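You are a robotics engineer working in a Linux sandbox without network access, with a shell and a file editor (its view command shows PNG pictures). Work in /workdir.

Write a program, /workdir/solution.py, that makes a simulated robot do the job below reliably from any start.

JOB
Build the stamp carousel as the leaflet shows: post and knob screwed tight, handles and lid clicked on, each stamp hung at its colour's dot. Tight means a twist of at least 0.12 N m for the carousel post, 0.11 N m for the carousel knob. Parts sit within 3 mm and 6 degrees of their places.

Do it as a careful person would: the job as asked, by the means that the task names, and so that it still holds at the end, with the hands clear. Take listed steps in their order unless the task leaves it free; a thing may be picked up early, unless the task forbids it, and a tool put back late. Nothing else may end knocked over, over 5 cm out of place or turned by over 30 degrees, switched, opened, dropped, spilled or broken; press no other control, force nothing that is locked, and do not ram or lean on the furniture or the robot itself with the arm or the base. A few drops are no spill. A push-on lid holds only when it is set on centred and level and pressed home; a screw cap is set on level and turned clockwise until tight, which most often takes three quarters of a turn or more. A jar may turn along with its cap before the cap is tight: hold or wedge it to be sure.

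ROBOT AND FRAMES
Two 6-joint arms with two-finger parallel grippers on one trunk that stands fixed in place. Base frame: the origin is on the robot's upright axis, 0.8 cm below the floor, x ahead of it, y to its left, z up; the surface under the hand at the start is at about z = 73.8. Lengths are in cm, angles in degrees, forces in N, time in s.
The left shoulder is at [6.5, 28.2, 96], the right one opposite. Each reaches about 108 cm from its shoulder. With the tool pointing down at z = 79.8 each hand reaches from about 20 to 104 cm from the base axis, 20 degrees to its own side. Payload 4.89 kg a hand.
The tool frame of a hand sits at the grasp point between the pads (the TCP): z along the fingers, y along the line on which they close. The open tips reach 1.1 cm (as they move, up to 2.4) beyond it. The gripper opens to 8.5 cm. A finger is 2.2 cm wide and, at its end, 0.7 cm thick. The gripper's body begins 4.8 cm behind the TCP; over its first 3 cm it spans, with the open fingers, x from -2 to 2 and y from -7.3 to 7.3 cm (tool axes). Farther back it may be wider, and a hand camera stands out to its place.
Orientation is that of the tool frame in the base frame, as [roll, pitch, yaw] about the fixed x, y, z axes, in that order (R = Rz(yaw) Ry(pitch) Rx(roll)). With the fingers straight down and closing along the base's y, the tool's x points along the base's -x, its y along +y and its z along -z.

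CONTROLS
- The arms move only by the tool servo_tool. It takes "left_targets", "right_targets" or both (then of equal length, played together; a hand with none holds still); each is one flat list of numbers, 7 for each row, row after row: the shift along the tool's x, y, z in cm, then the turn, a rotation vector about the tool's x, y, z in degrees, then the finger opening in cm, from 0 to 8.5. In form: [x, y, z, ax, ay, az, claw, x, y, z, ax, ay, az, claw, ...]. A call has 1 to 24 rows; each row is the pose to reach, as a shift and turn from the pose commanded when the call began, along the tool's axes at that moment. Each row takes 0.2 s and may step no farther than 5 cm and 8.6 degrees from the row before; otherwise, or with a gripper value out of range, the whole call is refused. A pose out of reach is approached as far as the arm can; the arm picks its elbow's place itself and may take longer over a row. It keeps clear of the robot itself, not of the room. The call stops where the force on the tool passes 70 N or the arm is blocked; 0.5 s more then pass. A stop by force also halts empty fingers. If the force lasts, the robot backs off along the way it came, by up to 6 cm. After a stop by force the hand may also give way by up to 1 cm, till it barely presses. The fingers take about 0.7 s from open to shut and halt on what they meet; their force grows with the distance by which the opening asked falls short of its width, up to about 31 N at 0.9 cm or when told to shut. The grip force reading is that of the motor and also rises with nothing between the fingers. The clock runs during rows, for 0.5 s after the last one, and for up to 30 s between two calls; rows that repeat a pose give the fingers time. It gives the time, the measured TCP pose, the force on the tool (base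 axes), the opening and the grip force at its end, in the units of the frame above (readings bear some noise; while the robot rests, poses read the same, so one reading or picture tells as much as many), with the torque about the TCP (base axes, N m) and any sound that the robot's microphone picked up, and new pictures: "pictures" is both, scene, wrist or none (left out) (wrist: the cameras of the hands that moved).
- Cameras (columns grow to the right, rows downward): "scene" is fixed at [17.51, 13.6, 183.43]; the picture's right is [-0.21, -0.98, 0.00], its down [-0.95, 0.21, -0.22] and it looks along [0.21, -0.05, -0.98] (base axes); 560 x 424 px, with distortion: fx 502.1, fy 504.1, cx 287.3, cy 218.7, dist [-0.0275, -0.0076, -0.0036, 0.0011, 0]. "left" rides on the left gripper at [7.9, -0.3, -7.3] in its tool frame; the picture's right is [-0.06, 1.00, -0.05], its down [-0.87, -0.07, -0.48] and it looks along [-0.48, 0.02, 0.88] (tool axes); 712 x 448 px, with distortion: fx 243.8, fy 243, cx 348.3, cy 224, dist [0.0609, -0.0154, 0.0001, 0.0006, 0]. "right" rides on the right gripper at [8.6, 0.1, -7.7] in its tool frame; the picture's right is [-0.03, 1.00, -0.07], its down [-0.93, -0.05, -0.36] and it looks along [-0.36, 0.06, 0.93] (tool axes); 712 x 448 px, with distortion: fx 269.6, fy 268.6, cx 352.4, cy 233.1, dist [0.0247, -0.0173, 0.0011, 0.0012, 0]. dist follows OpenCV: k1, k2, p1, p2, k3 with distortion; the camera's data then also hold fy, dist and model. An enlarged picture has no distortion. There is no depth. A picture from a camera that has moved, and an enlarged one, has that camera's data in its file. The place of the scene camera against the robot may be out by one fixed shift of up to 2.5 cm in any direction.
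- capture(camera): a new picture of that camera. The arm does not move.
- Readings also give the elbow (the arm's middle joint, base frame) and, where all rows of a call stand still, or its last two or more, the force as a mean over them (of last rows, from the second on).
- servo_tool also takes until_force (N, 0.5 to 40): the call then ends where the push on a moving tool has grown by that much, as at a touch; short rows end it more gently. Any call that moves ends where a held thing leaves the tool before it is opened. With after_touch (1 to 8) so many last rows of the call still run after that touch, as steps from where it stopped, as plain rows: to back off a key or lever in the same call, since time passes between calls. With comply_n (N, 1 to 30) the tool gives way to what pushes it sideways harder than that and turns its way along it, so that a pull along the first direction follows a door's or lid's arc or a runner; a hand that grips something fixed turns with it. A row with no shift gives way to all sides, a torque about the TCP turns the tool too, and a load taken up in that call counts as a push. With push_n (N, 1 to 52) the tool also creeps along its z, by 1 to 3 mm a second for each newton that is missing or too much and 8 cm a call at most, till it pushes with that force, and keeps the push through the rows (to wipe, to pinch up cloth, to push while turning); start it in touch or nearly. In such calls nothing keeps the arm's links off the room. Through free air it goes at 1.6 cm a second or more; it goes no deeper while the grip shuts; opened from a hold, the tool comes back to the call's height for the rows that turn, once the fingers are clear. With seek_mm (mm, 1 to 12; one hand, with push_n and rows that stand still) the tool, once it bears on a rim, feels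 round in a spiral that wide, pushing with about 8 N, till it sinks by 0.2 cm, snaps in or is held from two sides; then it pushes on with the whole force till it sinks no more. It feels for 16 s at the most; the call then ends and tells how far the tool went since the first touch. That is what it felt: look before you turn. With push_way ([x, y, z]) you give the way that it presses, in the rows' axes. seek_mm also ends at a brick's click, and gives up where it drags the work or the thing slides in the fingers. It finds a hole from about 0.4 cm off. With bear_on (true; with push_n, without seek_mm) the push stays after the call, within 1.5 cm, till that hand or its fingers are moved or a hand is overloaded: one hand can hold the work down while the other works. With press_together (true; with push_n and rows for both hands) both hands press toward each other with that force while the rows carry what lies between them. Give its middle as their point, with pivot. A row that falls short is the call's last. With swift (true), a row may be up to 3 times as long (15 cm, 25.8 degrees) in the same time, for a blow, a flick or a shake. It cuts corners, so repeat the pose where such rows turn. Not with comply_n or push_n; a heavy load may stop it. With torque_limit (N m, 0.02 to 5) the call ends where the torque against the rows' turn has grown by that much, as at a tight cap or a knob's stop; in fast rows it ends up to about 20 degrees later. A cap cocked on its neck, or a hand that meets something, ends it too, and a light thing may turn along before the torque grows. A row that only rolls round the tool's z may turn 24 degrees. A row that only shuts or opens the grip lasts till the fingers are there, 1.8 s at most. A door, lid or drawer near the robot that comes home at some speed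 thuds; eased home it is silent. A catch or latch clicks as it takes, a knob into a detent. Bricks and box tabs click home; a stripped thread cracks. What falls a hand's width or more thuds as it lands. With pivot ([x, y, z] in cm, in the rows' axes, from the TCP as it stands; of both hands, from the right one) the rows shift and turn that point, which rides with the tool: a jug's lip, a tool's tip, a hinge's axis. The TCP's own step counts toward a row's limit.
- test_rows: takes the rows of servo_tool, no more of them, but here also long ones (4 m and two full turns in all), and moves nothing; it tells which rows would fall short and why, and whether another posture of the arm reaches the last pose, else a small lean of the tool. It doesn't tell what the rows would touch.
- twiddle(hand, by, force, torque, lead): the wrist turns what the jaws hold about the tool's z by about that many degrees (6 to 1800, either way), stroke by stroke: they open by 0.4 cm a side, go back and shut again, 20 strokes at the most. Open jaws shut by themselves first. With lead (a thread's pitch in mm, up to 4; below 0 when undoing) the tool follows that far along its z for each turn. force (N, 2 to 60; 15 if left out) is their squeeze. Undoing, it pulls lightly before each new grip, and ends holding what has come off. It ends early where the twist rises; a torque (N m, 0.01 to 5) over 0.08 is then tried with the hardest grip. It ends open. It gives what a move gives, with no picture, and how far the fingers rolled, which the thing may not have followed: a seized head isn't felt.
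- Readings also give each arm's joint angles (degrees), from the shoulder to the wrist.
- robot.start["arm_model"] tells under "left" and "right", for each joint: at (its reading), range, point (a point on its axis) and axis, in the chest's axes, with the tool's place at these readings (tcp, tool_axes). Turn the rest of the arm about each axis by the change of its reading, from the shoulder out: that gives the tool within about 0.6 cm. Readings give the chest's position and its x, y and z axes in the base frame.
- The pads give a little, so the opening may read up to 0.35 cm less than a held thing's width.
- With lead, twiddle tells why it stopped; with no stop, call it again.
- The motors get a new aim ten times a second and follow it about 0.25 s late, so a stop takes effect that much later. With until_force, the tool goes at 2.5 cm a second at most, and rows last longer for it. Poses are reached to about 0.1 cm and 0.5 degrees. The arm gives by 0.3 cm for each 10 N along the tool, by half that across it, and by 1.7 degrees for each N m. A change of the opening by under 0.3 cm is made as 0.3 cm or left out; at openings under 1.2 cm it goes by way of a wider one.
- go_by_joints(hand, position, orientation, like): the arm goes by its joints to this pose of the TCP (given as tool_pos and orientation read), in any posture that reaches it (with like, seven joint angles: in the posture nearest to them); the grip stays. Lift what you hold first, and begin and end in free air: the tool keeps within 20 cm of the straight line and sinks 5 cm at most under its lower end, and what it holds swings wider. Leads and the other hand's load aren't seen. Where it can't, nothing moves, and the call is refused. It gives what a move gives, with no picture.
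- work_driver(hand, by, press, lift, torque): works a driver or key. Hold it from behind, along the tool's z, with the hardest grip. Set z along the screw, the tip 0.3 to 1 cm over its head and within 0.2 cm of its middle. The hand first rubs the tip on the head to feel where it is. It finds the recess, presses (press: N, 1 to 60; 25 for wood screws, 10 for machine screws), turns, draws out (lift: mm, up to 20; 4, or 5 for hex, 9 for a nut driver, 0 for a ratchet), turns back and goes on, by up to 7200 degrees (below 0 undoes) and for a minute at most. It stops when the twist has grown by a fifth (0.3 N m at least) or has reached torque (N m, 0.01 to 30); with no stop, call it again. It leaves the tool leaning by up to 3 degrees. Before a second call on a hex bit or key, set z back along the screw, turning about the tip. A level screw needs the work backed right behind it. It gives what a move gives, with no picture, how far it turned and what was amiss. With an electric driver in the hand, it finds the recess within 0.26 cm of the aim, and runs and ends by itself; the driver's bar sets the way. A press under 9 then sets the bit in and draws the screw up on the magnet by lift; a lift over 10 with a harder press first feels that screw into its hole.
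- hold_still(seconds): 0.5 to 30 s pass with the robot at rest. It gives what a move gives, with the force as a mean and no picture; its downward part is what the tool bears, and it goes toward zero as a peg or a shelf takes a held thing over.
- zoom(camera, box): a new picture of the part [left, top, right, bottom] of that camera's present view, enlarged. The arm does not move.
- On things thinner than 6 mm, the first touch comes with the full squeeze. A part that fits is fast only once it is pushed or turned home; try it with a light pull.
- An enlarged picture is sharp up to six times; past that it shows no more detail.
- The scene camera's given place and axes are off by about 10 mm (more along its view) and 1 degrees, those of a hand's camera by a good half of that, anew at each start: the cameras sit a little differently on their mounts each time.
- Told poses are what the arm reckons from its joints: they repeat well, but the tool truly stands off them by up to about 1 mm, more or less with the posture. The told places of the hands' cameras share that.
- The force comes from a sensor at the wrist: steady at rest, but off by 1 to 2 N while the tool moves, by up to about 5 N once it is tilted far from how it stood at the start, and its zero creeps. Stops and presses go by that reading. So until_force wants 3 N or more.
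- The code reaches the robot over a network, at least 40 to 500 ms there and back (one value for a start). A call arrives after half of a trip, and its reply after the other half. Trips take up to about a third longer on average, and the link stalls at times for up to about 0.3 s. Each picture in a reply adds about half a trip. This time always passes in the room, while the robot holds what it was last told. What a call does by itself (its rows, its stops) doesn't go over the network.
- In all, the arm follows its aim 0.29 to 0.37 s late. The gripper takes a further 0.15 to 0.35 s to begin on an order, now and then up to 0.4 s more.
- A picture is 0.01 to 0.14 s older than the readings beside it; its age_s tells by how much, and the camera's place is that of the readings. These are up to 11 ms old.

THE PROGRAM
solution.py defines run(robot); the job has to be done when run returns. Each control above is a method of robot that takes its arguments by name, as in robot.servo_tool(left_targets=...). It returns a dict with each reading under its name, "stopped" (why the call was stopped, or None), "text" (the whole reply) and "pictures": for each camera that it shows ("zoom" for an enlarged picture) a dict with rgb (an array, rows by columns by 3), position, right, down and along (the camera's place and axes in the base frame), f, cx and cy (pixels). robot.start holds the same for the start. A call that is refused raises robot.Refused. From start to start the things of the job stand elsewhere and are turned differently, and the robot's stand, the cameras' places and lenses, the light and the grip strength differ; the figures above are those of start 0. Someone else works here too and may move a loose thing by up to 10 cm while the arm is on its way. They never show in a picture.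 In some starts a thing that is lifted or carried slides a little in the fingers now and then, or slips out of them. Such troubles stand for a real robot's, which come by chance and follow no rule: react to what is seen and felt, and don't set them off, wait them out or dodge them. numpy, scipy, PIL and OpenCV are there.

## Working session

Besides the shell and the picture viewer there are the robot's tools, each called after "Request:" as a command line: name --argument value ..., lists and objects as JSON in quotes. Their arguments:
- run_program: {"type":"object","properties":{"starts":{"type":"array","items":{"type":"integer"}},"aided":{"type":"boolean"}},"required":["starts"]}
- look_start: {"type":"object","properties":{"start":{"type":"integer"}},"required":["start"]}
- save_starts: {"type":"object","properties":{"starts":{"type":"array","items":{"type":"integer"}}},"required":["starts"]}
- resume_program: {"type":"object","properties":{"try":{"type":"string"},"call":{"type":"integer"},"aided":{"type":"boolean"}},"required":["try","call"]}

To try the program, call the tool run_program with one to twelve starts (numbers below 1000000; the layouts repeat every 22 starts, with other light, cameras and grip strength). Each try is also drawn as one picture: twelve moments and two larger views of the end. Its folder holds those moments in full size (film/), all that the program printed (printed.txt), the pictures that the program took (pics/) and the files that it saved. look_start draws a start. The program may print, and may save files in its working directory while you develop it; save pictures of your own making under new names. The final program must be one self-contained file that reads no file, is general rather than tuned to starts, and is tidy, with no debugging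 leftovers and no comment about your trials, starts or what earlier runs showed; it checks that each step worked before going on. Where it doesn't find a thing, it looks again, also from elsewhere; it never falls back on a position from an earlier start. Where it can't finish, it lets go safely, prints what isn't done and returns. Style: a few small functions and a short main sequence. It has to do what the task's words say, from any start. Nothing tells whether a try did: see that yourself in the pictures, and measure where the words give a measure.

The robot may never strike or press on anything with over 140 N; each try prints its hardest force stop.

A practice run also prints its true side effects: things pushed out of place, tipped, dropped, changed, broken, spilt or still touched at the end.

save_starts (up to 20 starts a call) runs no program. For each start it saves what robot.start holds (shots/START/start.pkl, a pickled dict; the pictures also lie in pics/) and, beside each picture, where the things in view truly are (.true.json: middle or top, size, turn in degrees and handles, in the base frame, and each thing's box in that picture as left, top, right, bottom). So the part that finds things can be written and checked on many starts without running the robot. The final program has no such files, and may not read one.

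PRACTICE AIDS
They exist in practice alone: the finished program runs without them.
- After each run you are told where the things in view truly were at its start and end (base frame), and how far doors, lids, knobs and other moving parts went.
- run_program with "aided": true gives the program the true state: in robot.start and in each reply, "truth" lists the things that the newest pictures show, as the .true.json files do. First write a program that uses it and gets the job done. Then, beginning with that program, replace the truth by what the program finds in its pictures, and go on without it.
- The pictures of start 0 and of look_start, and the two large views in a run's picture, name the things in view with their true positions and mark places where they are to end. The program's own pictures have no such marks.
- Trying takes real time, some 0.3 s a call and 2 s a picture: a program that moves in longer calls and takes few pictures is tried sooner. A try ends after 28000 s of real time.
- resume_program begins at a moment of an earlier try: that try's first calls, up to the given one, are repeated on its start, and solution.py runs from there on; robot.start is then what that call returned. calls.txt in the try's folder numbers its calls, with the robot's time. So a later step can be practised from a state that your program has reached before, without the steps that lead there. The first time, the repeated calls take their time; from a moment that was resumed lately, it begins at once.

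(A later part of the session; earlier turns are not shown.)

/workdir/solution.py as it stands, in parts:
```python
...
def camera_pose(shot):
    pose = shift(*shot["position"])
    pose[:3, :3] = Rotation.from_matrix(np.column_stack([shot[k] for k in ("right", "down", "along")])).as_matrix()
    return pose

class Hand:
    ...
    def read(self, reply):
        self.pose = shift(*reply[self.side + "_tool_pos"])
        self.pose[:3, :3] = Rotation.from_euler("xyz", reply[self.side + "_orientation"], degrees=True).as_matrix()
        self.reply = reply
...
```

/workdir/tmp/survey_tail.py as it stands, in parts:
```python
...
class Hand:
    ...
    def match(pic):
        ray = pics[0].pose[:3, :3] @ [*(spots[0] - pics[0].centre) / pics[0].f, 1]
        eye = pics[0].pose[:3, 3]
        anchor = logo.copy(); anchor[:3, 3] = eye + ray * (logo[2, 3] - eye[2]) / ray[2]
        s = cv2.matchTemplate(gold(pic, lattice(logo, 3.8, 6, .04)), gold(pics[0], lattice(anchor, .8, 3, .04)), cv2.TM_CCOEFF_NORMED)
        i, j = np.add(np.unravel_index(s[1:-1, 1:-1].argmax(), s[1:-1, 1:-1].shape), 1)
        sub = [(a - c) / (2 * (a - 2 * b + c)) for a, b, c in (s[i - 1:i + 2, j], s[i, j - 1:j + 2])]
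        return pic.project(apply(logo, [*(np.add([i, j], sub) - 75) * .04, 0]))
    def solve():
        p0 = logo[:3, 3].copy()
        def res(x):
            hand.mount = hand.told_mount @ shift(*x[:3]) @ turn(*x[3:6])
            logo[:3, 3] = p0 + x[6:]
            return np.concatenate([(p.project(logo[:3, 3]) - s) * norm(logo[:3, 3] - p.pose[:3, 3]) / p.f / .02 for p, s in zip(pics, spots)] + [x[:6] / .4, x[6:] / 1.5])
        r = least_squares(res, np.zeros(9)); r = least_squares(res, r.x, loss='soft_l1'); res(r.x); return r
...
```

View /workdir/tmp/a.png

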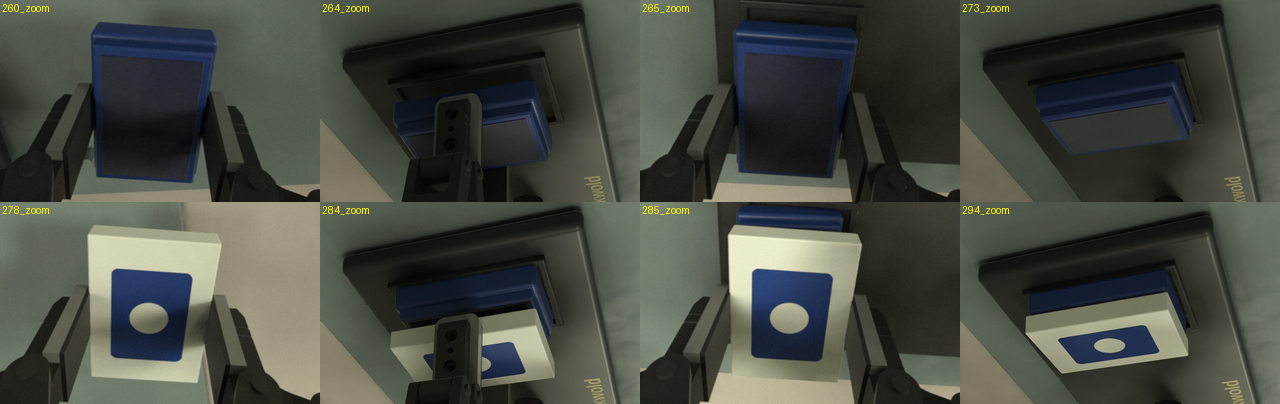

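```bash
cd /workdir
cat > src/a_geometry.py <<'E'
"""Builds the stamp carousel: post, bearing, disc, collar, knob, six stamps, ink pad and lid.

The parts are found by fitting their shapes to the pictures of the hand cameras. Every move is planned
against what has been seen, and every step is checked and, if need be, tried again.
"""
import itertools
from collections import namedtuple

import cv2
import numpy as np
from scipy.optimize import least_squares
from scipy.spatial import cKDTree
from scipy.spatial.transform import Rotation

inv, norm = np.linalg.inv, np.linalg.norm
UP = np.array([0.0, 0.0, 1.0])


class Trouble(Exception):
    """A step did not work out."""


# ---------------------------------------------------------------- poses (4 x 4; cm and degrees)

def shift(x=0.0, y=0.0, z=0.0):
    pose = np.eye(4)
    pose[:3, 3] = x, y, z
    return pose


def turn(x=0.0, y=0.0, z=0.0):
    """The turn by a rotation vector."""
    pose = np.eye(4)
    pose[:3, :3] = cv2.Rodrigues(np.radians([x, y, z]).astype(float))[0]
    return pose


def turn_of(pose):
    return Rotation.from_matrix(pose[..., :3, :3]).as_rotvec(degrees=True)


def tilt_of(pose):
    return np.degrees(np.arccos(np.clip(pose[..., 2, 2], -1, 1)))


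def apply(pose, points):
    return np.asarray(points) @ pose[:3, :3].T + pose[:3, 3]


def unit(vectors):
    return vectors / np.maximum(norm(vectors, axis=-1, keepdims=True), 1e-9)


def swing(start, end):
    """The shortest turn that takes one direction to another."""
    axis = np.cross(start, end)
    return turn(*unit(axis) * np.degrees(np.arctan2(norm(axis), np.dot(start, end))))


def heading(vector):
    return np.degrees(np.arctan2(vector[..., 1], vector[..., 0]))


def lattice(pose, half_x, half_y, step):
    """A grid of points in the xy plane of a pose."""
    x, y = (np.arange(-round(half / step), round(half / step) + 1) * step for half in (half_x, half_y))
    return apply(pose, np.stack(np.meshgrid(x, y, [0.0], indexing="ij"), -1)[:, :, 0])


def circle(radius, height, count=8):
    angle = np.linspace(0, 2 * np.pi, count, endpoint=False)
    return np.column_stack([radius * np.cos(angle), radius * np.sin(angle), np.full(count, height)])


LEVEL, DOWN = np.eye(4), turn(y=180)
E
cat > src/b_shapes.py <<'E'


# ---------------------------------------------------------------- shapes

class Round:
    """A turned body about an upright axis: (radius, height) pairs from the bottom up."""

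    def __init__(self, *profile, at=LEVEL):
        self.profile, self.at = profile, at

    def holds(self, points):
        x, y, z = np.moveaxis(apply(inv(self.at), points), -1, 0)
        radii, heights = zip(*self.profile)
        return np.hypot(x, y) < np.interp(z, heights, radii, 0, 0) - 0.01

    def edges(self, eye):
        """Points on the rims and on the flanks as seen from the eye, each with its edge's direction."""
        eye = apply(inv(self.at), eye)
        rims = [circle(radius, height, int(10 + 14 * radius)) for radius, height in self.profile]
        lines = [np.hstack([rim, unit(np.cross(UP, rim))]) for rim in rims]
        for (r0, z0), (r1, z1) in itertools.pairwise(self.profile):
            cos = (r0 + (r1 - r0) * (eye[2] - z0) / max(z1 - z0, 1e-6)) / max(norm(eye[:2]), 1e-6)
            if abs(cos) < 1:
                for angle in np.arctan2(eye[1], eye[0]) + np.arccos(cos) * np.array([-1, 1]):
                    way = np.array([np.cos(angle), np.sin(angle), 0])
                    lines.append(segment(r0 * way + z0 * UP, r1 * way + z1 * UP))
        return placed(self.at, np.vstack(lines))

    def skin(self):
        """Points all over the surface."""
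        outline = itertools.pairwise([*self.profile, (0, self.profile[-1][1])])
        rings = np.vstack([np.linspace(a, b, int(norm(np.subtract(a, b)) / 0.3) + 2) for a, b in outline])
        return apply(self.at, np.vstack([circle(r, z, 4 * int(1 + 5.5 * r)) for r, z in rings]))


class Box:
    """A box of a given length and width between two heights."""

    def __init__(self, length, width, bottom, top, at=LEVEL):
        self.half = np.array([length, width, top - bottom]) / 2
        self.at = at @ shift(z=(bottom + top) / 2)
        corners = np.unique(np.array(list(itertools.product((-1, 1), repeat=3))) * self.half + 0.0, axis=0)
        self.lines = [segment(a, b) for a, b in itertools.combinations(corners, 2) if np.sum(a != b) == 1]

    def holds(self, points):
        return np.all(np.abs(apply(inv(self.at), points)) < self.half - 0.01, -1)

    def edges(self, eye):
        return placed(self.at, np.vstack(self.lines))

    def skin(self):
        grid = np.stack(np.meshgrid(*[np.linspace(-half, half, int(half / 0.15) + 2) for half in self.half]), -1)
        return apply(self.at, grid[np.any(np.abs(grid) == self.half, -1)])


def segment(start, end):
    count = int(1 + 4.1 * norm(end - start) ** 0.8)
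    points = start + np.outer((np.arange(count) + 0.5) / count, end - start)
    return np.hstack([points, np.tile(unit(end - start), (count, 1))])


def placed(pose, edges):
    return np.hstack([apply(pose, edges[:, :3]), edges[:, 3:] @ pose[:3, :3].T])
E
cat > src/c_kit.py <<'E'


# ---------------------------------------------------------------- the kit

Grip = namedtuple("Grip", "height width axes sill", defaults=[-np.inf])
Grip.__doc__ = "The pads meet this high on the part's axis, close along y of any of the axes and stay above the sill."

ALL_ROUND = [turn(z=angle) for angle in range(0, 360, 15)]
ACROSS, ALONG, ENDWISE = [LEVEL, turn(z=180)], [turn(z=90), turn(z=-90)], [turn(x=90), turn(x=-90)]

# Logarithms of red / green, blue / green and green, less those of the mat.
COLOURS = dict(red=(1.02, -0.1, -0.69), orange=(0.66, -0.79, -0.21), yellow=(0.25, -1.21, 0.27),
               green=(-0.64, -0.52, 0.02), blue=(-0.36, 0.53, -0.29), purple=(0.44, 0.62, -0.55),
               brass=(0.33, -1.17, -0.17), wood=(0.35, -0.44, -0.14), cream=(0.11, -0.1, 0.43),
               grey=(0.05, 0.01, 0.04), steel=(0.03, 0.0, -0.3), navy=(-0.08, 0.5, -0.9), black=(0.07, 0.0, -0.73))
DOTS = {colour: turn(z=60 * k) for k, colour in enumerate(("red", "orange", "yellow", "green", "blue", "purple"))}


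class Kind:
    """A sort of part at its nominal size: its shape and colours, how it can lie and how it can be held.

    paint and marks give points that show each colour; marks are on the top only.
    period is the turn about its axis after which it looks the same, 0 for a round part.
    """

    def __init__(self, solids, paint=(), marks=(), period=0, lying=(), grips=()):
        self.solids, self.period, self.rests, self.grips = solids, period, [LEVEL, *lying], grips
        self.paint, self.marks = dict(paint), dict(marks)
        self.skin = np.vstack([solid.skin() for solid in solids])
        self.centre = (self.skin.min(0) + self.skin.max(0)) / 2
        self.radius = norm(self.skin - self.centre, axis=1).max()
        self.sketches = {}

    def edges(self, eye):
        """The edges that the part itself does not hide from the eye."""
        edges = np.vstack([solid.edges(eye) for solid in self.solids])
        rays = edges[:, None, :3] + unit(eye - edges[:, None, :3]) * np.geomspace(0.06, 8, 28)[:, None]
        return edges[~np.any([solid.holds(rays).any(1) for solid in self.solids], 0)]

    def sketch(self, eye):
        """Some of the edges as seen from about that direction."""
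        way = tuple(np.round(7 * unit(eye - self.centre)))
        if way not in self.sketches:
            edges = self.edges(self.centre + 40 * unit(np.array(way)))
            self.sketches[way] = edges[::1 + len(edges) // 90]
        return self.sketches[way]

    def colours(self, pose):
        return self.paint | self.marks if pose[2, 2] > 0.7 else self.paint


def ring_kind(radius, height, colour):
    return Kind([Round((radius, 0), (radius, height)), Round((0.495, height)), Round((0.495, 0))],
                {colour: circle(radius / 2 + 0.25, 0.7)}, lying=[turn(y=90)],
                grips=[Grip(0.55, 2 * radius, ALL_ROUND), Grip(height / 2, height, ENDWISE)])


def block_kind(colour):
    return Kind([Box(3.86, 2.0, 0.25, 1.68), Box(3.6, 1.75, 0, 0), Round((0.32, 1.68), (0.32, 2.16), (0.23, 2.34))],
                {colour: lattice(shift(z=1.25), 1.2, 0.4, 0.6)}, period=180,
                lying=[turn(x=90), turn(y=90), turn(x=140)], grips=[Grip(1.1, 2.0, ACROSS), Grip(1.1, 3.86, ALONG)])


def stamp_kind(block):
    """A block with its handle on."""
    return Kind([*block.solids[:2], Round(*HANDLE.solids[0].profile, at=ON_BLOCK)],
                block.paint | {"wood": apply(ON_BLOCK, HANDLE.paint["wood"])}, period=180,
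                lying=[turn(x=88), turn(y=104)],
                grips=[Grip(5.85, 2.21, ALL_ROUND, 5.0), Grip(1.0, 3.86, ALONG), Grip(1.0, 2.0, ACROSS)])


STUD, FRAME, LOGO, ON_BLOCK = shift(0, 4.74), shift(0, -7.35) @ turn(z=90), shift(-4.73, 4.77), shift(z=1.68)
BASE_HEIGHT, MAT_HEIGHT = 1.35, 0.55

BASE = Kind([Box(11.9, 23.1, -1.2, -0.08), Round((0.41, 0), (0.41, 1.2), (0.31, 1.33), at=STUD),
             Box(5.02, 7.35, 0.36, 0.36, at=FRAME), Box(5.62, 7.95, 0, 0.36, at=FRAME)],
            {"black": lattice(LEVEL, 3, 9, 3)}, period=360)
POST = Kind([Round((1.02, 0), (1.02, 6.35), (0.46, 6.35), (0.46, 10), (0.29, 10), (0.29, 11.1))],
            {"steel": np.outer(range(1, 10), UP)}, lying=[turn(y=90)],
            grips=[Grip(5.7, 2.04, ALL_ROUND), Grip(4.0, 2.04, ACROSS)])
BEARING, COLLAR = ring_kind(1.486, 0.92, "brass"), ring_kind(1.118, 0.89, "grey")
DISC = Kind([Round((7, 0), (7, 0.45)), Round((7, 0.62)), Round((6.43, 0.62)), Round((1.49, 0.47), (1.49, 1.83)),
             Round((0.487, 1.83)), *[Round((0.68, 0.47), at=way @ shift(3.07)) for way in DOTS.values()],
             *[Box(1.68, 1.16, 0.47, 0.47, at=way @ shift(5.66)) for way in DOTS.values()]],
            {"cream": circle(4.3, 0.4, 12)},
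            {colour: apply(way @ shift(3.07), circle(0.3, 0.47, 3)) for colour, way in DOTS.items()},
            period=360, grips=[Grip(1.4, 2.98, ALL_ROUND, 0.5)])
KNOB = Kind([Round((0.9, 0), (0.9, 1.2), (1.365, 1.43), (1.365, 2.46))], {"brass": circle(0.9, 1.9)},
            lying=[turn(y=82), DOWN], grips=[Grip(1.95, 2.75, ALL_ROUND)])
HANDLE = Kind([Round((0.79, 0), (0.79, 0.84), (0.48, 1.31), (0.48, 3.17), (1.04, 3.17), (1.106, 3.42),
                     (1.106, 4.72), (0.555, 5.31))],
              {"wood": np.vstack([circle(0.4, 0.4, 4), np.outer([1.3, 2, 2.7, 4.9], UP), circle(0.75, 4)])},
              lying=[turn(y=84.5)],
              grips=[Grip(4.07, 2.21, ALL_ROUND), Grip(2.65, 5.31, ENDWISE), Grip(0.45, 1.58, ACROSS)])
PAD = Kind([Box(4.8, 7.15, 0, 1.1), Box(4.42, 6.8, 1.1, 1.8), Box(3.72, 6.15, 1.8, 1.8)],
           {"navy": lattice(shift(z=1.2), 1.5, 3, 1.5)}, period=180, lying=[turn(y=90), DOWN],
           grips=[Grip(0.85, 7.15, ACROSS, 0.3), Grip(0.6, 7.15, ACROSS), Grip(0.6, 4.8, ALONG)])
LID = Kind([Box(4.98, 7.33, 0, 0.95), Box(3.09, 4.57, 0.95, 0.95), Round((0.81, 0.95))],
           {"cream": np.sign(circle(1, 1).round(3)) * [2, 3, 0.8]}, {"navy": circle(1, 0.95) * [1.2, 1.7, 1]},
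           period=180, lying=[turn(y=75), DOWN], grips=[Grip(0.55, 7.33, ACROSS), Grip(0.55, 4.98, ALONG)])
PEG = Kind([Round((0.27, 0), (0.27, 0.55))], {"steel": circle(0.1, 0.4, 3)})


class Part:
    """A thing on the bench and where it is believed to be; fixed on a host, it goes along with it."""

    def __init__(self, name, kind, size=1.0, pose=None):
        self.name, self.kind, self.size, self.host, self.local = name, kind, size, None, pose

    @property
    def pose(self):
        return self.host.pose @ self.local if self.host else self.local

    @pose.setter
    def pose(self, pose):
        self.local = inv(self.host.pose) @ pose if self.host else pose

    @property
    def frame(self):
        """Takes nominal points of its kind to the base frame."""
        return self.pose @ np.diag([self.size] * 3 + [1])

    @property
    def centre(self):
        return apply(self.frame, self.kind.centre)

    @property
    def skin(self):
        return apply(self.frame, self.kind.skin)

    def at(self, pose):
        """A copy in another place."""
        return Part(self.name, self.kind, self.size, pose)

    def place(self, nominal):
        """Where a nominal pose on this part is."""
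        return self.pose @ shift(*nominal[:3, 3] * (self.size - 1)) @ nominal

    def fix_on(self, host):
        self.host, self.pose = host, self.pose
E
cat > src/d_vision.py <<'E'


# ---------------------------------------------------------------- seeing

# How far a fit may shift (cm), turn (degrees) and resize a part.
FREE, FLAT = (1, 1, 1, 10, 10, 10, 0), (1, 1, 0, 0, 0, 10, 0)
CONVINCING = 0.2


def camera_pose(shot):
    pose = shift(*shot["position"])
    pose[:3, :3] = Rotation.from_matrix(np.column_stack([shot[k] for k in ("right", "down", "along")])).as_matrix()
    return pose


def blur(image, sigma):
    return cv2.GaussianBlur(image, (0, 0), sigma)


def pixels(image, places, border=cv2.BORDER_CONSTANT):
    return cv2.remap(image, places.astype(np.float32), None, cv2.INTER_LINEAR, borderMode=border)


class Picture:
    """An enlarged picture of a hand camera, of something at a given distance."""

    def __init__(self, shot, hand, distance):
        self.rgb, self.f, self.middle = shot["rgb"], shot["f"], np.array([shot["cx"], shot["cy"]])
        self.hand, self.tool, self.width = hand, camera_pose(shot) @ inv(hand.told_mount), hand.width
        self.density = self.f / distance
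        self.log = blur(np.log(self.rgb + np.float32(25)), 1)
        self.hues = np.log(blur(self.rgb + np.float32(6), 1)) @ np.float32([[1, 0, 0], [-1, -1, 1], [0, 1, 0]])
        self.grain = self.edge_field(max(1.0, 0.06 * self.density))
        self.likenesses = {}

    def edge_field(self, sigma):
        """The direction of the edges as a doubled angle, of length 1 where they are clear."""
        down, right = np.gradient(blur(self.log, sigma) * np.float32(sigma), axis=(0, 1))
        field = np.dstack([(down ** 2 - right ** 2).sum(-1), -2 * (down * right).sum(-1)])
        strength = norm(field, axis=-1)
        nearby = cv2.dilate(strength, np.ones((2 * int(2 * sigma) + 1,) * 2))
        return field / (0.75 * strength + 0.25 * nearby + 0.02 ** 2)[..., None]

    @property
    def pose(self):
        return self.tool @ self.hand.mount

    @property
    def eye(self):
        return self.pose[:3, 3]

    def project(self, points):
        pose = self.pose
        local = (points - pose[:3, 3]) @ pose[:3, :3]
        return self.middle + self.f * local[..., :2] / np.maximum(local[..., 2:], 0.1)

    def rays(self, places):
        return unit(np.insert((places - self.middle) / self.f, 2, 1, -1) @ self.pose[:3, :3].T)

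    def sample(self, image, points):
        return pixels(image, self.project(points), cv2.BORDER_REPLICATE)

    def likeness(self, colour):
        """How much each pixel looks like a colour, from 0 to 1."""
        if colour not in self.likenesses:
            hue = np.float32(COLOURS[colour])
            spread = np.float32([0.08, 0.1, 0.4]) + np.float32([0.12, 0.28, 0]) * np.abs(hue)
            misfit = (((self.hues - self.hand.mat_hue - hue) / spread) ** 2).sum(-1)
            self.likenesses[colour] = 1 / (1 + (misfit / 4) ** 2)
        return self.likenesses[colour]

    def shows(self, points, scenery=None):
        """Which points are in the picture and behind neither the fingers nor the scenery."""
        places = self.project(points)
        seen = np.all((places > 3) & (places < np.subtract(self.rgb.shape[1::-1], 4)), -1)
        if scenery:
            balls = finger_balls(self.width)
            centres, sights = apply(self.tool, balls[:, :3]) - self.eye, points - self.eye
            along = np.minimum(unit(sights) @ centres.T, norm(sights, axis=1)[:, None])
            misses = (centres ** 2).sum(1) + along ** 2 - 2 * along * (unit(sights) @ centres.T)
            seen &= np.all(misses > (balls[:, 3] + 0.1) ** 2, 1) & ~scenery.hides(points, self.eye)
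        return seen

    def support(self, edges, shifts=np.zeros((1, 3))):
        """How well each of the edges, shifted each way, runs along an edge of the picture."""
        places, middle = self.project(edges[:, :3]), edges[:, :3].mean(0)
        right, down = unit(self.project(edges[:, :3] + 0.01 * edges[:, 3:]) - places).T
        field = pixels(self.grain, places + (self.project(middle + shifts) - self.project(middle))[:, None])
        return field[..., 0] * (right ** 2 - down ** 2) + field[..., 1] * 2 * right * down

    def tint(self, part, shifts=np.zeros((1, 3))):
        """How well the colours agree with those of a part that is shifted each way."""
        frame = part.frame
        return np.mean([pixels(self.likeness(colour), self.project(apply(frame, points.reshape(-1, 3))
                                                                   + shifts[:, None])).mean(1)
                        for colour, points in part.kind.colours(frame).items()], 0)

    def edges_of(self, part, scenery):
        edges = placed(part.frame, part.kind.edges(apply(inv(part.frame), self.eye)))
        return edges[self.shows(edges[:, :3], scenery)]

    def offsets(self, edges, reach):
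        """For each edge point: the point, the way across the edge, how far off it is seen and how clearly."""
        points = edges[:, :3]
        across = unit(np.cross(edges[:, 3:], points - self.eye))
        pixel = norm(points.mean(0) - self.eye) / self.f
        span = max(2, reach / pixel)
        steps = np.arange(-int(span) - 2, int(span) + 3)
        lines = points[:, None] + across[:, None] * pixel * steps[:, None]
        profile = np.mean([self.sample(self.log, lines + k * pixel * edges[:, None, 3:]) for k in (-2, 0, 2)], 0)
        slope = norm(profile[:, 2:] - profile[:, :-2], axis=-1)
        a, b, c = slope[:, :-2], slope[:, 1:-1], slope[:, 2:]
        merit = ((b > a) & (b >= c)) * b / (b + 0.15) * np.exp(-(steps[2:-2] / span) ** 2)
        best = np.arange(len(points)), merit.argmax(1)
        a, b, c = a[best], b[best], c[best]
        offset = steps[2:-2][best[1]] + np.clip((a - c) / (2 * (a - 2 * b + c) - 1e-9), -0.5, 0.5)
        return np.column_stack([points, across, offset * pixel, (merit[best] > 0) * b ** 2 / (b ** 2 + 0.06 ** 2)])


def agreement(part, pictures, scenery):
    """How well the pictures bear out a part's place, from 0 to 1."""
    scores, weights = [0.0], [5.0]
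    for picture in pictures:
        edges = picture.edges_of(part, scenery)
        if len(edges):
            scores.append(picture.support(edges).mean() * picture.tint(part)[0])
            weights.append(len(edges))
    return np.average(scores, weights=weights)


def fit(part, pictures, scenery, give=FREE, reach=0.35, axes=LEVEL):
    """Moves a part until its edges lie on those in the pictures, and tells how well they agree."""
    moved, stiffness = np.zeros(7), np.diag(0.03 / (np.array(give) + 1e-6)) ** 2
    for limit in np.geomspace(reach, 0.05, 9):
        seen = [picture.offsets(edges, limit) for picture in pictures if len(edges := picture.edges_of(part, scenery))]
        if not seen:
            return 0.0
        points, across, offset, clearness = np.split(np.vstack(seen), [3, 6, 7], 1)
        centre, basis = part.centre, axes[:3, :3]
        effect = np.column_stack([across @ basis, np.radians(np.cross(points - centre, across)) @ basis,
                                  ((points - centre) * across).sum(1)])
        step = np.zeros(7)
        for _ in range(5):
            weighted = effect * clearness / (1 + ((offset - effect @ step[:, None]) * 4 / limit) ** 2)
            step = np.linalg.solve(weighted.T @ effect + stiffness, weighted.T @ offset[:, 0] - stiffness @ moved)
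        moved += step
        part.size *= 1 + step[6]
        part.pose = shift(*centre + basis @ step[:3]) @ turn(*basis @ step[3:6]) @ shift(*-part.centre) @ part.pose
    return agreement(part, pictures, scenery)


def resting(part, spot, attitude):
    """The pose of a part that lies in an attitude with its middle over a spot."""
    turned = part.at(attitude)
    return shift(*spot - [*turned.centre[:2], turned.skin[:, 2].min()]) @ attitude


def likely_spots(part, rest, pictures, scenery, count):
    """The spots on the bench that have the part's colours and some edges about them, the best first."""
    spots, height = scenery.spots, part.at(resting(part, 0 * UP, rest)).centre[2]
    total, views = np.zeros(len(spots)), np.zeros(len(spots))
    for picture in pictures:
        sigma = picture.density * max(0.4, 0.3 * np.ptp(part.kind.skin[:, 0])) / 2
        busy, *tints = (pixels(blur(cv2.pyrDown(image), sigma), picture.project(spots[:, None] + height * UP) / 2)[:, 0]
                        for image in [norm(picture.grain, axis=-1), *map(picture.likeness, part.kind.colours(rest))])
        seen = picture.shows(spots + height * UP)
        total += seen * np.sqrt(busy * np.prod(tints, 0) ** (1 / len(tints)))
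        views += seen
    merit, chosen = total / (views + 0.3) * (views > 1), []
    floor = 0.4 * merit.max()
    while len(chosen) < count and merit.max() > floor:
        chosen.append(spots[merit.argmax()])
        merit[np.abs(spots - chosen[-1]).max(1) < 1.3] = 0
    return chosen


def best_near(part, spot, poses, pictures):
    """The best match, and its pose, among some poses that are moved to about a spot."""
    shifts = lattice(LEVEL, 1, 1, 0.2).reshape(-1, 3)
    scores = np.zeros((len(poses), len(shifts)))
    pictures = [picture for picture in pictures if picture.shows(spot)]
    for (k, pose), picture in itertools.product(enumerate(poses), pictures):
        guess = part.at(shift(*spot) @ pose)
        edges = placed(guess.frame, part.kind.sketch(apply(inv(guess.frame), picture.eye)))
        scores[k] += (picture.support(edges, shifts).mean(1) + 0.1) * picture.tint(guess, shifts)
    k, j = np.unravel_index(scores.argmax(), scores.shape)
    return scores[k, j] / (len(pictures) + 0.2), shift(*spot + shifts[j]) @ poses[k]


def search(part, pictures, scenery, count=1):
    """Up to so many places where the pictures show such a part, the most convincing first."""
    fitted = []
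    for rest in part.kind.rests:
        yaws = np.arange(0, max(1, 360 if abs(rest[2, 2]) < 0.99 else part.kind.period), min(15, 50 / part.kind.radius))
        poses = [turn(z=yaw) @ resting(part, 0 * UP, rest) for yaw in yaws]
        spots = likely_spots(part, rest, pictures, scenery, 6 * count + 300 // len(poses))
        guesses = sorted((best_near(part, spot, poses, pictures) for spot in spots), key=lambda guess: -guess[0])
        for _, pose in guesses[:2 * count + 1]:
            guess = part.at(pose)
            showing = [picture for picture in pictures if picture.shows(guess.centre)]
            fitted.append((fit(guess, showing, scenery, (1, 1, 0.05, 3, 3, 10, 0)), guess))
    found = []
    for score, guess in sorted(fitted, key=lambda pair: -pair[0]):
        guess.score = score  #DEBUG
        if score > CONVINCING and not any(overlap(guess, other) for other in found + scenery.parts):
            found.append(guess)
    search.last = found  #DEBUG
    return [guess.pose for guess in found[:count]]


def overlap(part, other):
    """Whether a good share of a part would be inside another."""
    core = apply(inv(other.frame), part.centre + 0.7 * (part.skin - part.centre))
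    return np.any([solid.holds(core) for solid in other.kind.solids], 0).mean() > 0.12


def find_base(picture, height):
    """Roughly where the base lies: the dark rectangle of its size."""
    grid = lattice(shift(65, 10, height), 45, 55, 0.2)
    grey = cv2.medianBlur(picture.sample(picture.rgb, grid).max(-1), 5)
    found = []
    for level in np.geomspace(15, 120, 25):
        dark = cv2.morphologyEx(np.uint8(grey < level), cv2.MORPH_CLOSE, np.ones((3, 3)))
        for outline in cv2.findContours(dark, cv2.RETR_LIST, cv2.CHAIN_APPROX_SIMPLE)[0]:
            (column, row), (a, b), angle = cv2.minAreaRect(outline)
            if abs(max(a, b) * 0.2 - 24) < 3 and abs(min(a, b) * 0.2 - 13) < 2.2:
                found.append((cv2.contourArea(outline) / a / b, int(row), int(column), 90 * (b > a) - angle))
    if not found or max(found)[0] < 0.75:
        raise Trouble("the base is not to be seen")
    _, row, column, yaw = max(found)
    return shift(*grid[row, column]) @ turn(z=(yaw + 90) % 180 - 90)


def find_mat(pictures, base):
    """The pose of the mat's top and its half sizes: the first long edges on the four sides of the base."""
    def lines(yaw):
        grid = lattice(base.place(shift(z=-BASE_HEIGHT)) @ turn(z=yaw), 32, 52, 0.2)
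        hues = [np.where(p.shows(grid)[..., None], p.sample(p.hues, grid), np.nan) * [4, 3, 1] for p in pictures]
        return [norm(np.ma.median(np.ma.masked_invalid(strip[:, 4:] - strip[:, :-4]).mean(0), 1).filled(0), axis=-1)
                for strip in (np.array(hues)[:, :, 110:-110:3], np.swapaxes(hues, 1, 2)[:, :, 70:200:2])]

    def first_edge(contrast, start):
        k = start + np.argmax(contrast[start:] > 0.3 * contrast[start:].max())
        return 0.2 * np.average(np.arange(len(contrast))[k:k + 7], weights=contrast[k:k + 7] ** 2 + 1e-9)

    yaw = max(np.arange(-12, 13, 2), key=lambda yaw: (lines(yaw)[0] ** 2).sum())
    yaw = max(yaw + np.arange(-1, 1.1, 0.5), key=lambda yaw: (lines(yaw)[0] ** 2).sum())
    sides = np.array([[way * first_edge(contrast[len(contrast) // 2::way], start) for way in (-1, 1)]
                      for contrast, start in zip(lines(yaw), (30, 75))])
    return base.place(shift(z=-BASE_HEIGHT)) @ turn(z=yaw) @ shift(*sides.mean(1)), np.ptp(sides, axis=1) / 2


def triangulate(first, second):
    """The points of the features that two pictures have in common."""
    (spots_a, looks_a), (spots_b, looks_b) = (cv2.SIFT_create(contrastThreshold=0.02).detectAndCompute(p.rgb, None)
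                                              for p in (first, second))
    pairs = cv2.BFMatcher(crossCheck=True).match(looks_a, looks_b)
    a = first.rays(np.array([spots_a[pair.queryIdx].pt for pair in pairs]))
    b = second.rays(np.array([spots_b[pair.trainIdx].pt for pair in pairs]))
    normal, gap = np.cross(a, b), second.eye - first.eye
    depth = (np.cross(gap, b) * normal).sum(1) / (normal ** 2).sum(1)
    return (first.eye + a * depth[:, None])[np.abs(unit(normal) @ gap) < 0.3]


def find_leaflet(pictures, base):
    """The leaflet on its stand, as a board to keep clear of."""
    points = apply(inv(base.pose), triangulate(*pictures))
    points = points[np.all((points > [8, -45, 0]) & (points < [60, 45, 35]), 1)]
    if len(points) < 25:
        raise Trouble("the leaflet is not to be seen")
    triples = np.random.default_rng(0).choice(points, (300, 3))
    points = max((points[np.abs((points - a) @ unit(np.cross(b - a, c - a))) < 0.3]
                  for a, b, c in triples if norm(np.cross(b - a, c - a)) > 1), key=len)
    normal = np.linalg.svd(points - points.mean(0), full_matrices=False)[2][2]
    normal *= np.sign(normal[0])
    board = shift(*points.mean(0)) @ turn(z=heading(normal)) @ turn(y=-np.degrees(np.arcsin(normal[2])))
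    _, across, up = apply(inv(board), points).T
    foot = (-BASE_HEIGHT - MAT_HEIGHT - board[2, 3]) / board[2, 2]
    sheet = Box(0.6, np.ptp(across) + 6, foot, up.max() + 3, at=shift(0.3, (across.min() + across.max()) / 2))
    return Part("leaflet", Kind([sheet]), pose=base.pose @ board)


class Scenery:
    """The mat, the table and some of the things on them, as they stand now."""

    def __init__(self, parts, mat, mat_half):
        self.parts, self.mat, self.mat_half = parts, mat, mat_half
        self.tree = cKDTree(np.vstack([part.skin for part in parts]), balanced_tree=False, compact_nodes=False)

    def inside_mat(self, points):
        return (self.mat_half - np.abs(apply(inv(self.mat), points)[..., :2])).min(-1)

    def floor(self, points):
        return self.mat[2, 3] - MAT_HEIGHT * (self.inside_mat(points) < -0.5)

    def distance(self, points, limit):
        return np.minimum(self.tree.query(points, distance_upper_bound=limit)[0], limit)

    def hides(self, points, eye):
        rays = points[:, None] + unit(eye - points)[:, None] * np.arange(0.6, 16, 0.35)[:, None]
        return np.any(self.distance(rays, 0.3) < 0.22, 1)

    @cached_property
    def spots(self):
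        """Free places where something may lie: on the table, the mat, the base and the disc."""
        spots = lattice(self.mat @ shift(6), 36, 62, 0.65).reshape(-1, 3)
        spots[:, 2] = self.floor(spots)
        for part in self.parts:
            local = apply(inv(part.frame), spots)
            if part.name == "leaflet":
                spots = spots[(local[:, 0] < 2) | (np.abs(local - part.kind.centre)[:, 1] > part.kind.solids[0].half[1] - 4)]
            elif part.kind in (BASE, DISC):
                inside, top = (-0.5, 0) if part.kind is BASE else (0.2, 0.47)
                over = local[part.kind.solids[0].holds(local * [1, 1, 0] + inside * UP)]
                spots = np.vstack([spots, apply(part.frame, over * [1, 1, 0] + top * UP)])
        return spots[self.distance(spots + 0.9 * UP, 1) > 0.5]
E
sed -i 's/^from collections import namedtuple/from collections import namedtuple\nfrom functools import cached_property/' src/a_geometry.py
cat > src/e_arms.py <<'E'


# ---------------------------------------------------------------- the arms

def fingertip(width):
    """How far the fingers reach beyond the TCP at an opening."""
    return np.sqrt(5.68 ** 2 - (width / 2 - 0.55) ** 2) - 3.25


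def finger_balls(width):
    """The two fingers and their links as balls (x, y, z, radius) in the tool frame."""
    side, tip = width / 2, fingertip(width)
    balls = [(x, side + y, tip - 0.3, 0.3) for x in (-0.85, -0.28, 0.28, 0.85) for y in (0.3, 0.6)]
    balls += [(x, side + y, tip - back, 0.35) for x in (-0.8, 0, 0.8) for y in (0.35, 1.0)
              for back in np.arange(0.8, 4, 0.5)]
    for x in (-1, 1):
        balls += [*np.linspace((0.5 * x, side + 2.1, tip - 5, 1), (0.5 * x, 5.5 + 0.1 * width, tip - 9, 1), 4),
                  *np.linspace((1.1 * x, side + 1.0, tip - 4.8, 0.9), (1.1 * x, 1.3, -7.7, 0.9), 4)]
    return np.vstack([balls, np.multiply(balls, [1, -1, 1, 1])])
E
cat > tmp/off.py <<'E'
import pickle,sys,glob,time,types
exec(''.join(open(f).read() for f in sorted(glob.glob('/workdir/src/*.py'))))
np.set_printoptions(suppress=True,linewidth=200,precision=2)
cv2.setNumThreads(1)
def pic(d,dist=48,hue=None):
    h=types.SimpleNamespace(told_mount=inv(d['tool'])@d['pose'],width=8.5,mat_hue=hue); h.mount=h.told_mount
    P=d['pose']; return Picture(dict(rgb=d['rgb'],f=d['f'],cx=d['centre'][0],cy=d['centre'][1],position=P[:3,3],right=P[:3,0],down=P[:3,1],along=P[:3,2]),h,dist)
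def load(i):
    D=pickle.load(open(f'/workdir/runs/009_start{i}/survey.pkl','rb'))
    S=[pic(p) for p in D['survey']]; base=Part('base',BASE,1.01,D['logo'][0]@inv(LOGO)); hue={}
    for k in (0,1):
        g=lattice(base.pose@shift(-7,0,-1.35),12,30,1)
        hue['lr'[k]]=np.median(np.vstack([p.sample(p.hues,g)[p.shows(g)] for p in S[4*k:4*k+4]]),0)
        for p in S[4*k:4*k+4]: p.hand.mat_hue=hue['lr'[k]]
    B=[pic(p,25,hue['l']) for t,ps in D['close'] if t['name']=='base' for p in ps]
    gs=[base.at(D['logo'][0]@turn(z=a)@inv(LOGO)) for a in (-6,-3,0,3,6)]
    sc=[fit(g,B,None,(1,1,0,0,0,10,.03),.7) for g in gs]; base=gs[np.argmax(sc)]
    return D,S,base,hue,sc
if __name__=='__main__':
  O=[]
  for i in map(int,sys.argv[1:]):
    D,S,base,hue,sc=load(i); t=time.time()
    mat,half=find_mat(S,base); lf=find_leaflet([pic(p) for p in D['leaf']],base)
    m=inv(base.pose)@mat; l=inv(base.pose)@lf.pose
    print(i,np.array(sc),'s %.3f'%base.size,'mat',m[:2,3],turn_of(m)[2].round(1),half,'leaf',apply(inv(base.pose),lf.centre),turn_of(l),lf.kind.solids[0].half[1:]*2,'%.1fs'%(time.time()-t))
E
python3 tmp/off.py 0 1 2 3 4 5 6 7 8 9 10 11
```

```text
0 [0.24 0.7  0.7  0.7  0.69] s 0.997 mat [-5.62  0.06] 0.5 [15.79 40.07] leaf [26.87  6.25 11.61] [ 1.75 29.94 -6.53] [40.85 31.54] 3.0s
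1 [0.25 0.7  0.7  0.7  0.52] s 1.023 mat [-5.78  0.05] 0.5 [16.26 41.13] leaf [26.26  0.62 12.15] [-0.34 29.92  1.25] [46.52 32.76] 3.0s
2 [0.27 0.74 0.74 0.74 0.73] s 1.007 mat [-5.7   0.07] -0.0 [15.94 40.31] leaf [27.33  6.14 11.91] [ 2.63 29.91 -9.81] [46.41 32.23] 2.8s
3 [0.25 0.71 0.71 0.71 0.71] s 1.016 mat [-7.69  0.06] 0.0 [14.25 40.76] leaf [26.04  3.55 11.82] [ 2.49 29.99 -9.29] [46.65 32.04] 3.1s
4 [0.58 0.76 0.76 0.76 0.59] s 1.003 mat [-7.39  0.06] -0.0 [14.19 40.25] leaf [23.23 -1.3  12.25] [ 1.7  30.08 -6.31] [45.56 33.05] 2.9s
5 [0.26 0.7  0.7  0.7  0.57] s 1.006 mat [ 1.98 -0.  ] 0.0 [ 8.22 40.4 ] leaf [25.73 -5.13 11.44] [ 0.26 29.98 -0.98] [42.66 31.15] 3.0s
6 [0.22 0.72 0.72 0.72 0.72] s 1.020 mat [-8.14  0.02] 0.0 [18.56 40.88] leaf [26.8  -6.4  11.84] [-0.46 30.04  1.73] [43.36 32.1 ] 3.0s
7 [0.69 0.69 0.69 0.69 0.21] s 1.001 mat [-5.69  0.07] 0.0 [15.9  40.14] leaf [26.71 -2.11 11.67] [-5.37 29.9  19.88] [46.59 31.76] 2.8s
8 [0.71 0.71 0.71 0.71 0.29] s 1.018 mat [-5.77  0.06] 0.0 [16.16 40.79] leaf [25.77 -6.62 11.53] [ 0.91 30.05 -3.39] [35.26 31.39] 2.9s
9 [0.26 0.7  0.7  0.7  0.7 ] s 1.025 mat [-5.83  0.09] -0.0 [16.27 41.1 ] leaf [25.44 -5.29 11.81] [ 0.31 30.04 -1.16] [39.49 32.01] 2.9s
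10 [0.69 0.68 0.68 0.68 0.29] s 0.990 mat [-5.62  0.08] -0.5 [15.8  39.87] leaf [25.11  0.03 11.64] [ 0.97 29.86 -3.63] [45.53 31.58] 3.1s
11 [0.64 0.62 0.62 0.62 0.22] s 1.001 mat [-10.49  -6.73] 6.0 [18.41 34.23] leaf [27.43  0.46 11.77] [ 2.13 30.09 -7.9 ] [44.62 31.96] 2.9s
```

```bash
cd /workdir && python3 - <<'E'
s=open('src/d_vision.py').read()
a=s.index('def find_mat'); b=s.index('def triangulate')
s=s[:a]+s[b:]
s=s.replace('''    def __init__(self, parts, mat, mat_half):
        self.parts, self.mat, self.mat_half = parts, mat, mat_half
''','''    def __init__(self, parts, mat):
        self.parts, self.mat = parts, mat
''').replace("(self.mat_half - np.abs(apply(inv(self.mat), points)[..., :2])).min(-1)","(MAT.solids[0].half - np.abs(apply(inv(self.mat.frame), points)))[..., :2].min(-1)").replace("self.mat[2, 3]","self.mat.pose[2, 3]").replace("self.mat @ shift(6)","self.mat.pose @ shift(6)")
open('src/d_vision.py','w').write(s)
s=open('src/c_kit.py').read()
s=s.replace('''BASE = Kind(''','''MAT = Kind([Box(31.7, 80.2, 0, 0)], {"grey": circle(12, 0)})
BASE = Kind(''')
open('src/c_kit.py','w').write(s)
s=open('tmp/off.py').read()
s=s[:s.index("if __name__")]+'''
def world(i,verbose=True):
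    D,S,base,hue,sc=load(i); s=base.size
    mat=Part('mat',MAT,s,base.place(shift(-5.67,0,-1.35))); p0=mat.pose; lf=find_leaflet([pic(p) for p in D['leaf']],base)
    parts=[base,lf]; fit(mat,S,Scenery(parts,mat),FLAT,1.5); out=f'{i} mat {norm((inv(p0)@mat.pose)[:3,3]):.2f}'; t0=time.time()
    for name,kind,n in [('disc',DISC,1),('lid',LID,1),('pad',PAD,1)]+[(c,block_kind(c),1) for c in DOTS]+[('bearing',BEARING,1),('knob',KNOB,1),('handle',HANDLE,6),('post',POST,1),('collar',COLLAR,1),('peg',PEG,7)]:
        t=time.time(); P=search(Part(name,kind,s),S,Scenery(parts,mat),n); F=search.last; parts=parts+F[:n]
        err=[min([norm(f.centre-t['centre']) for f in F[:n]]+[99]) for t in D['truth'] if name in t['name'].split()]
        out+=f' | {name[:4]} '+','.join('%.0f'%(100*f.score) for f in F[:n])+('(%.0f)'%(100*F[n].score) if len(F)>n else '')+(' ERR%s'%np.round(err,1) if err and max(err)>.35 else '')+(' %.0fs'%(time.time()-t) if time.time()-t>8 else '')
    print(out,'%.0fs'%(time.time()-t0),flush=True)
    pickle.dump((s,mat.pose,[(p.name,p.pose,p.kind.solids[0].__dict__ if p.name=='leaflet' else 0) for p in parts]),open(f'/workdir/tmp/world{i}.pkl','wb'))
    return S,parts
def draw(p,parts):
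    im=np.ascontiguousarray(np.clip(p.rgb[...,::-1]*1.3,0,255).astype(np.uint8))
    for q in parts:
        for a in p.project(p.edges_of(q,None)[:,:3]): cv2.circle(im,tuple(np.int32(a*16)),8,(255,0,255),-1,cv2.LINE_AA,4)
    return im
if __name__=='__main__':
    CONVINCING=.08
    for i in map(int,sys.argv[1:]):
        S,parts=world(i); I=[draw(S[k],parts) for k in (0,2,4,5)]
        cv2.imwrite(f'/workdir/tmp/w{i}.png',np.vstack([np.hstack(I[:2]),np.hstack(I[2:])]))
'''
open('tmp/off.py','w').write(s)
E
export OMP_NUM_THREADS=1 OPENBLAS_NUM_THREADS=1; python3 tmp/off.py 5 & python3 tmp/off.py 10; wait
```

```text
5 mat 0.14 | disc  ERR[99] | lid 53(31) | pad 54 | red 52 | oran 58 | yell 61 | gree 52 | blue 61 | purp 50 | bear 87(26) | knob 65 | hand 60,49,44,44,40 ERR[9.2 0.1 0.1 0.1] | post 34(30) | coll 71(37) | peg 29,26,26,25,23,23,23(22) 39s
10 mat 0.14 | disc  ERR[99] | lid 43(40) | pad 50 | red 33 ERR[0.5] | oran 59 | yell 52 | gree 42 ERR[0.4] | blue 56 | purp 56 | bear 86(24) | knob 63 | hand 63,59,47,42,37,37 | post 39(16) | coll 77(44) | peg 35,26,24,24,22,22,22(20) 39s
```

View /workdir/tmp/w10.png

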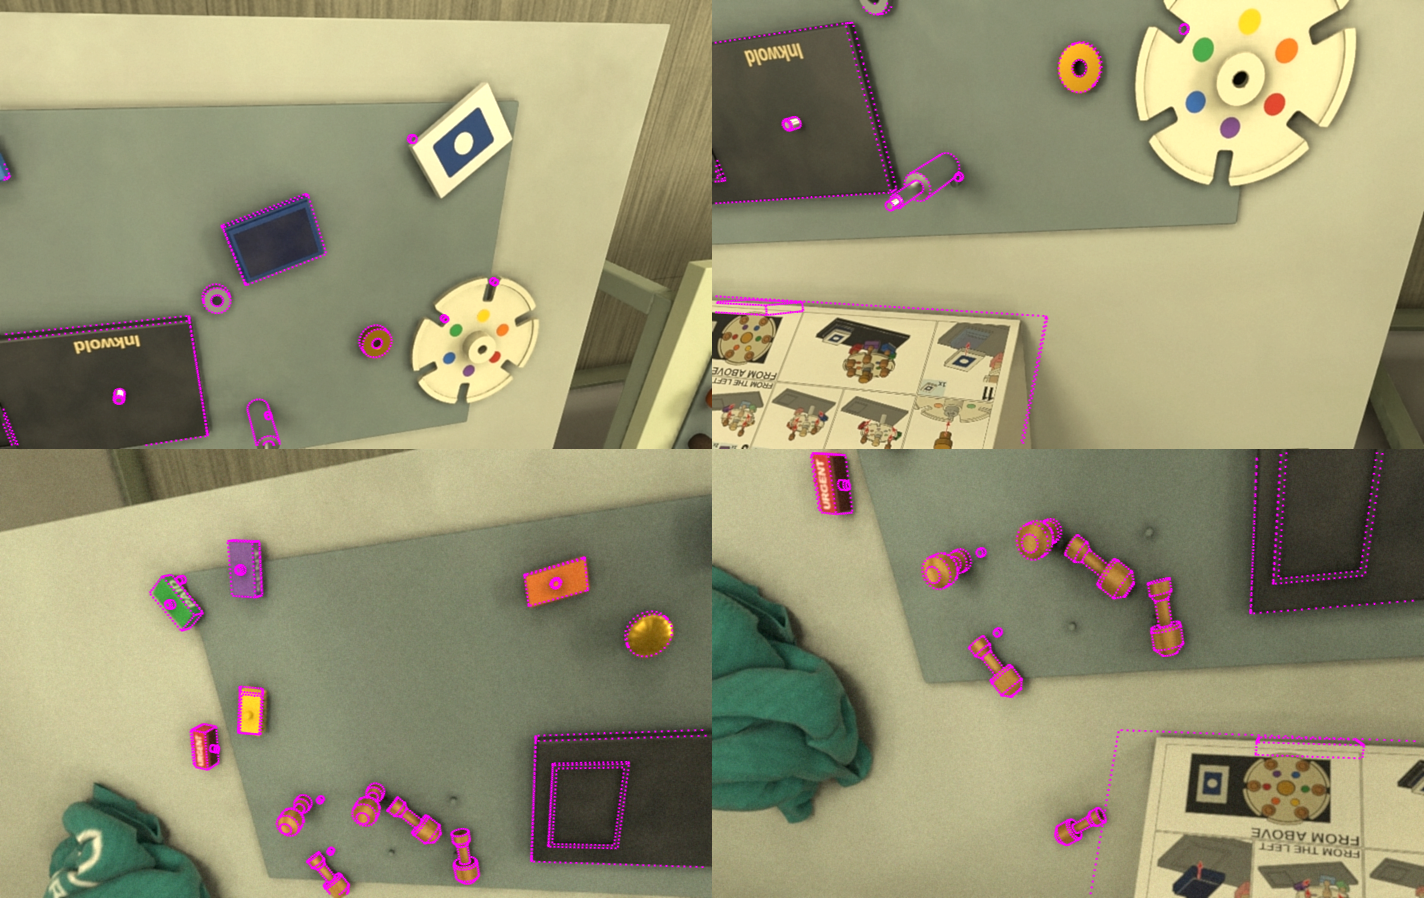

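```bash
cd /workdir && cat > tmp/pegs.py <<'E'
import sys; sys.path.insert(0,'tmp')
from off import *
A=[]
for i in range(12):
    D,S,base,hue,sc=load(i); g=apply(base.frame,lattice(shift(-5.67,0,-1.1),18,42,.06))
    A.append(np.nanmean([np.where(p.shows(g)[...,None],p.sample(p.log,g)-p.hand.mat_hue[2],np.nan) for p in S],0).mean(-1))
m=np.nanmedian(A,0); m=np.nan_to_num(m); h=m-cv2.medianBlur(np.uint8(np.clip(m*100+100,0,255)),41)/100+1
from scipy import ndimage
lab,n=ndimage.label(blur(h,2)<-.07)
for k,sl in enumerate(ndimage.find_objects(lab)):
    if max(s.stop-s.start for s in sl)<30: print((np.array(ndimage.center_of_mass(lab==k+1))*.06-[18,42]).round(2),(lab==k+1).sum())
cv2.imwrite('tmp/a.png',np.uint8(np.clip(m*150+100,0,255))[::-1,::-1][::2,::2])
E
python3 tmp/pegs.py 2>&1 | grep -v Warn
```

```text
[-15.69  39.71] 207
[-15.43 -39.99] 100
[-10.1   19.65] 119
[-8.9  -3.56] 61
[-7.4 17.8] 213
[-6.7  -3.97] 14
[-5.36 20.49] 16
[-3.89 -1.31] 93
[0.66 7.29] 2
[  5.82 -31.7 ] 408
[  5.71 -18.58] 353
[  5.68 -25.06] 202
[ 5.89 33.75] 176
[6.28 5.14] 4
[  6.38 -26.7 ] 4
[ 7.31 39.59] 108
[ 7.98 31.64] 253
[ 8.41 39.64] 9
[ 9.26 17.5 ] 45
[ 9.45 38.68] 229
[ 9.16 36.58] 3
[ 9.7  33.21] 73
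[10.54 32.19] 310
[10.28 30.91] 40
[10.95 39.41] 112
[11.21 17.42] 220
[11.21 30.74] 88
[ 11.61 -31.61] 270
[ 11.61 -18.65] 248
[ 11.65 -25.16] 273
[11.62 35.46] 26
[11.7   9.26] 25
[12.25 33.18] 202
[12.96 29.75] 36
[13.75 31.42] 54
[14.51 35.74] 26
[14.97 37.44] 128
[15.18 30.4 ] 198
[15.18 32.72] 25
[15.38 39.68] 95
[15.36 28.46] 39
[15.72 38.56] 147
[ 15.67 -39.66] 94
```

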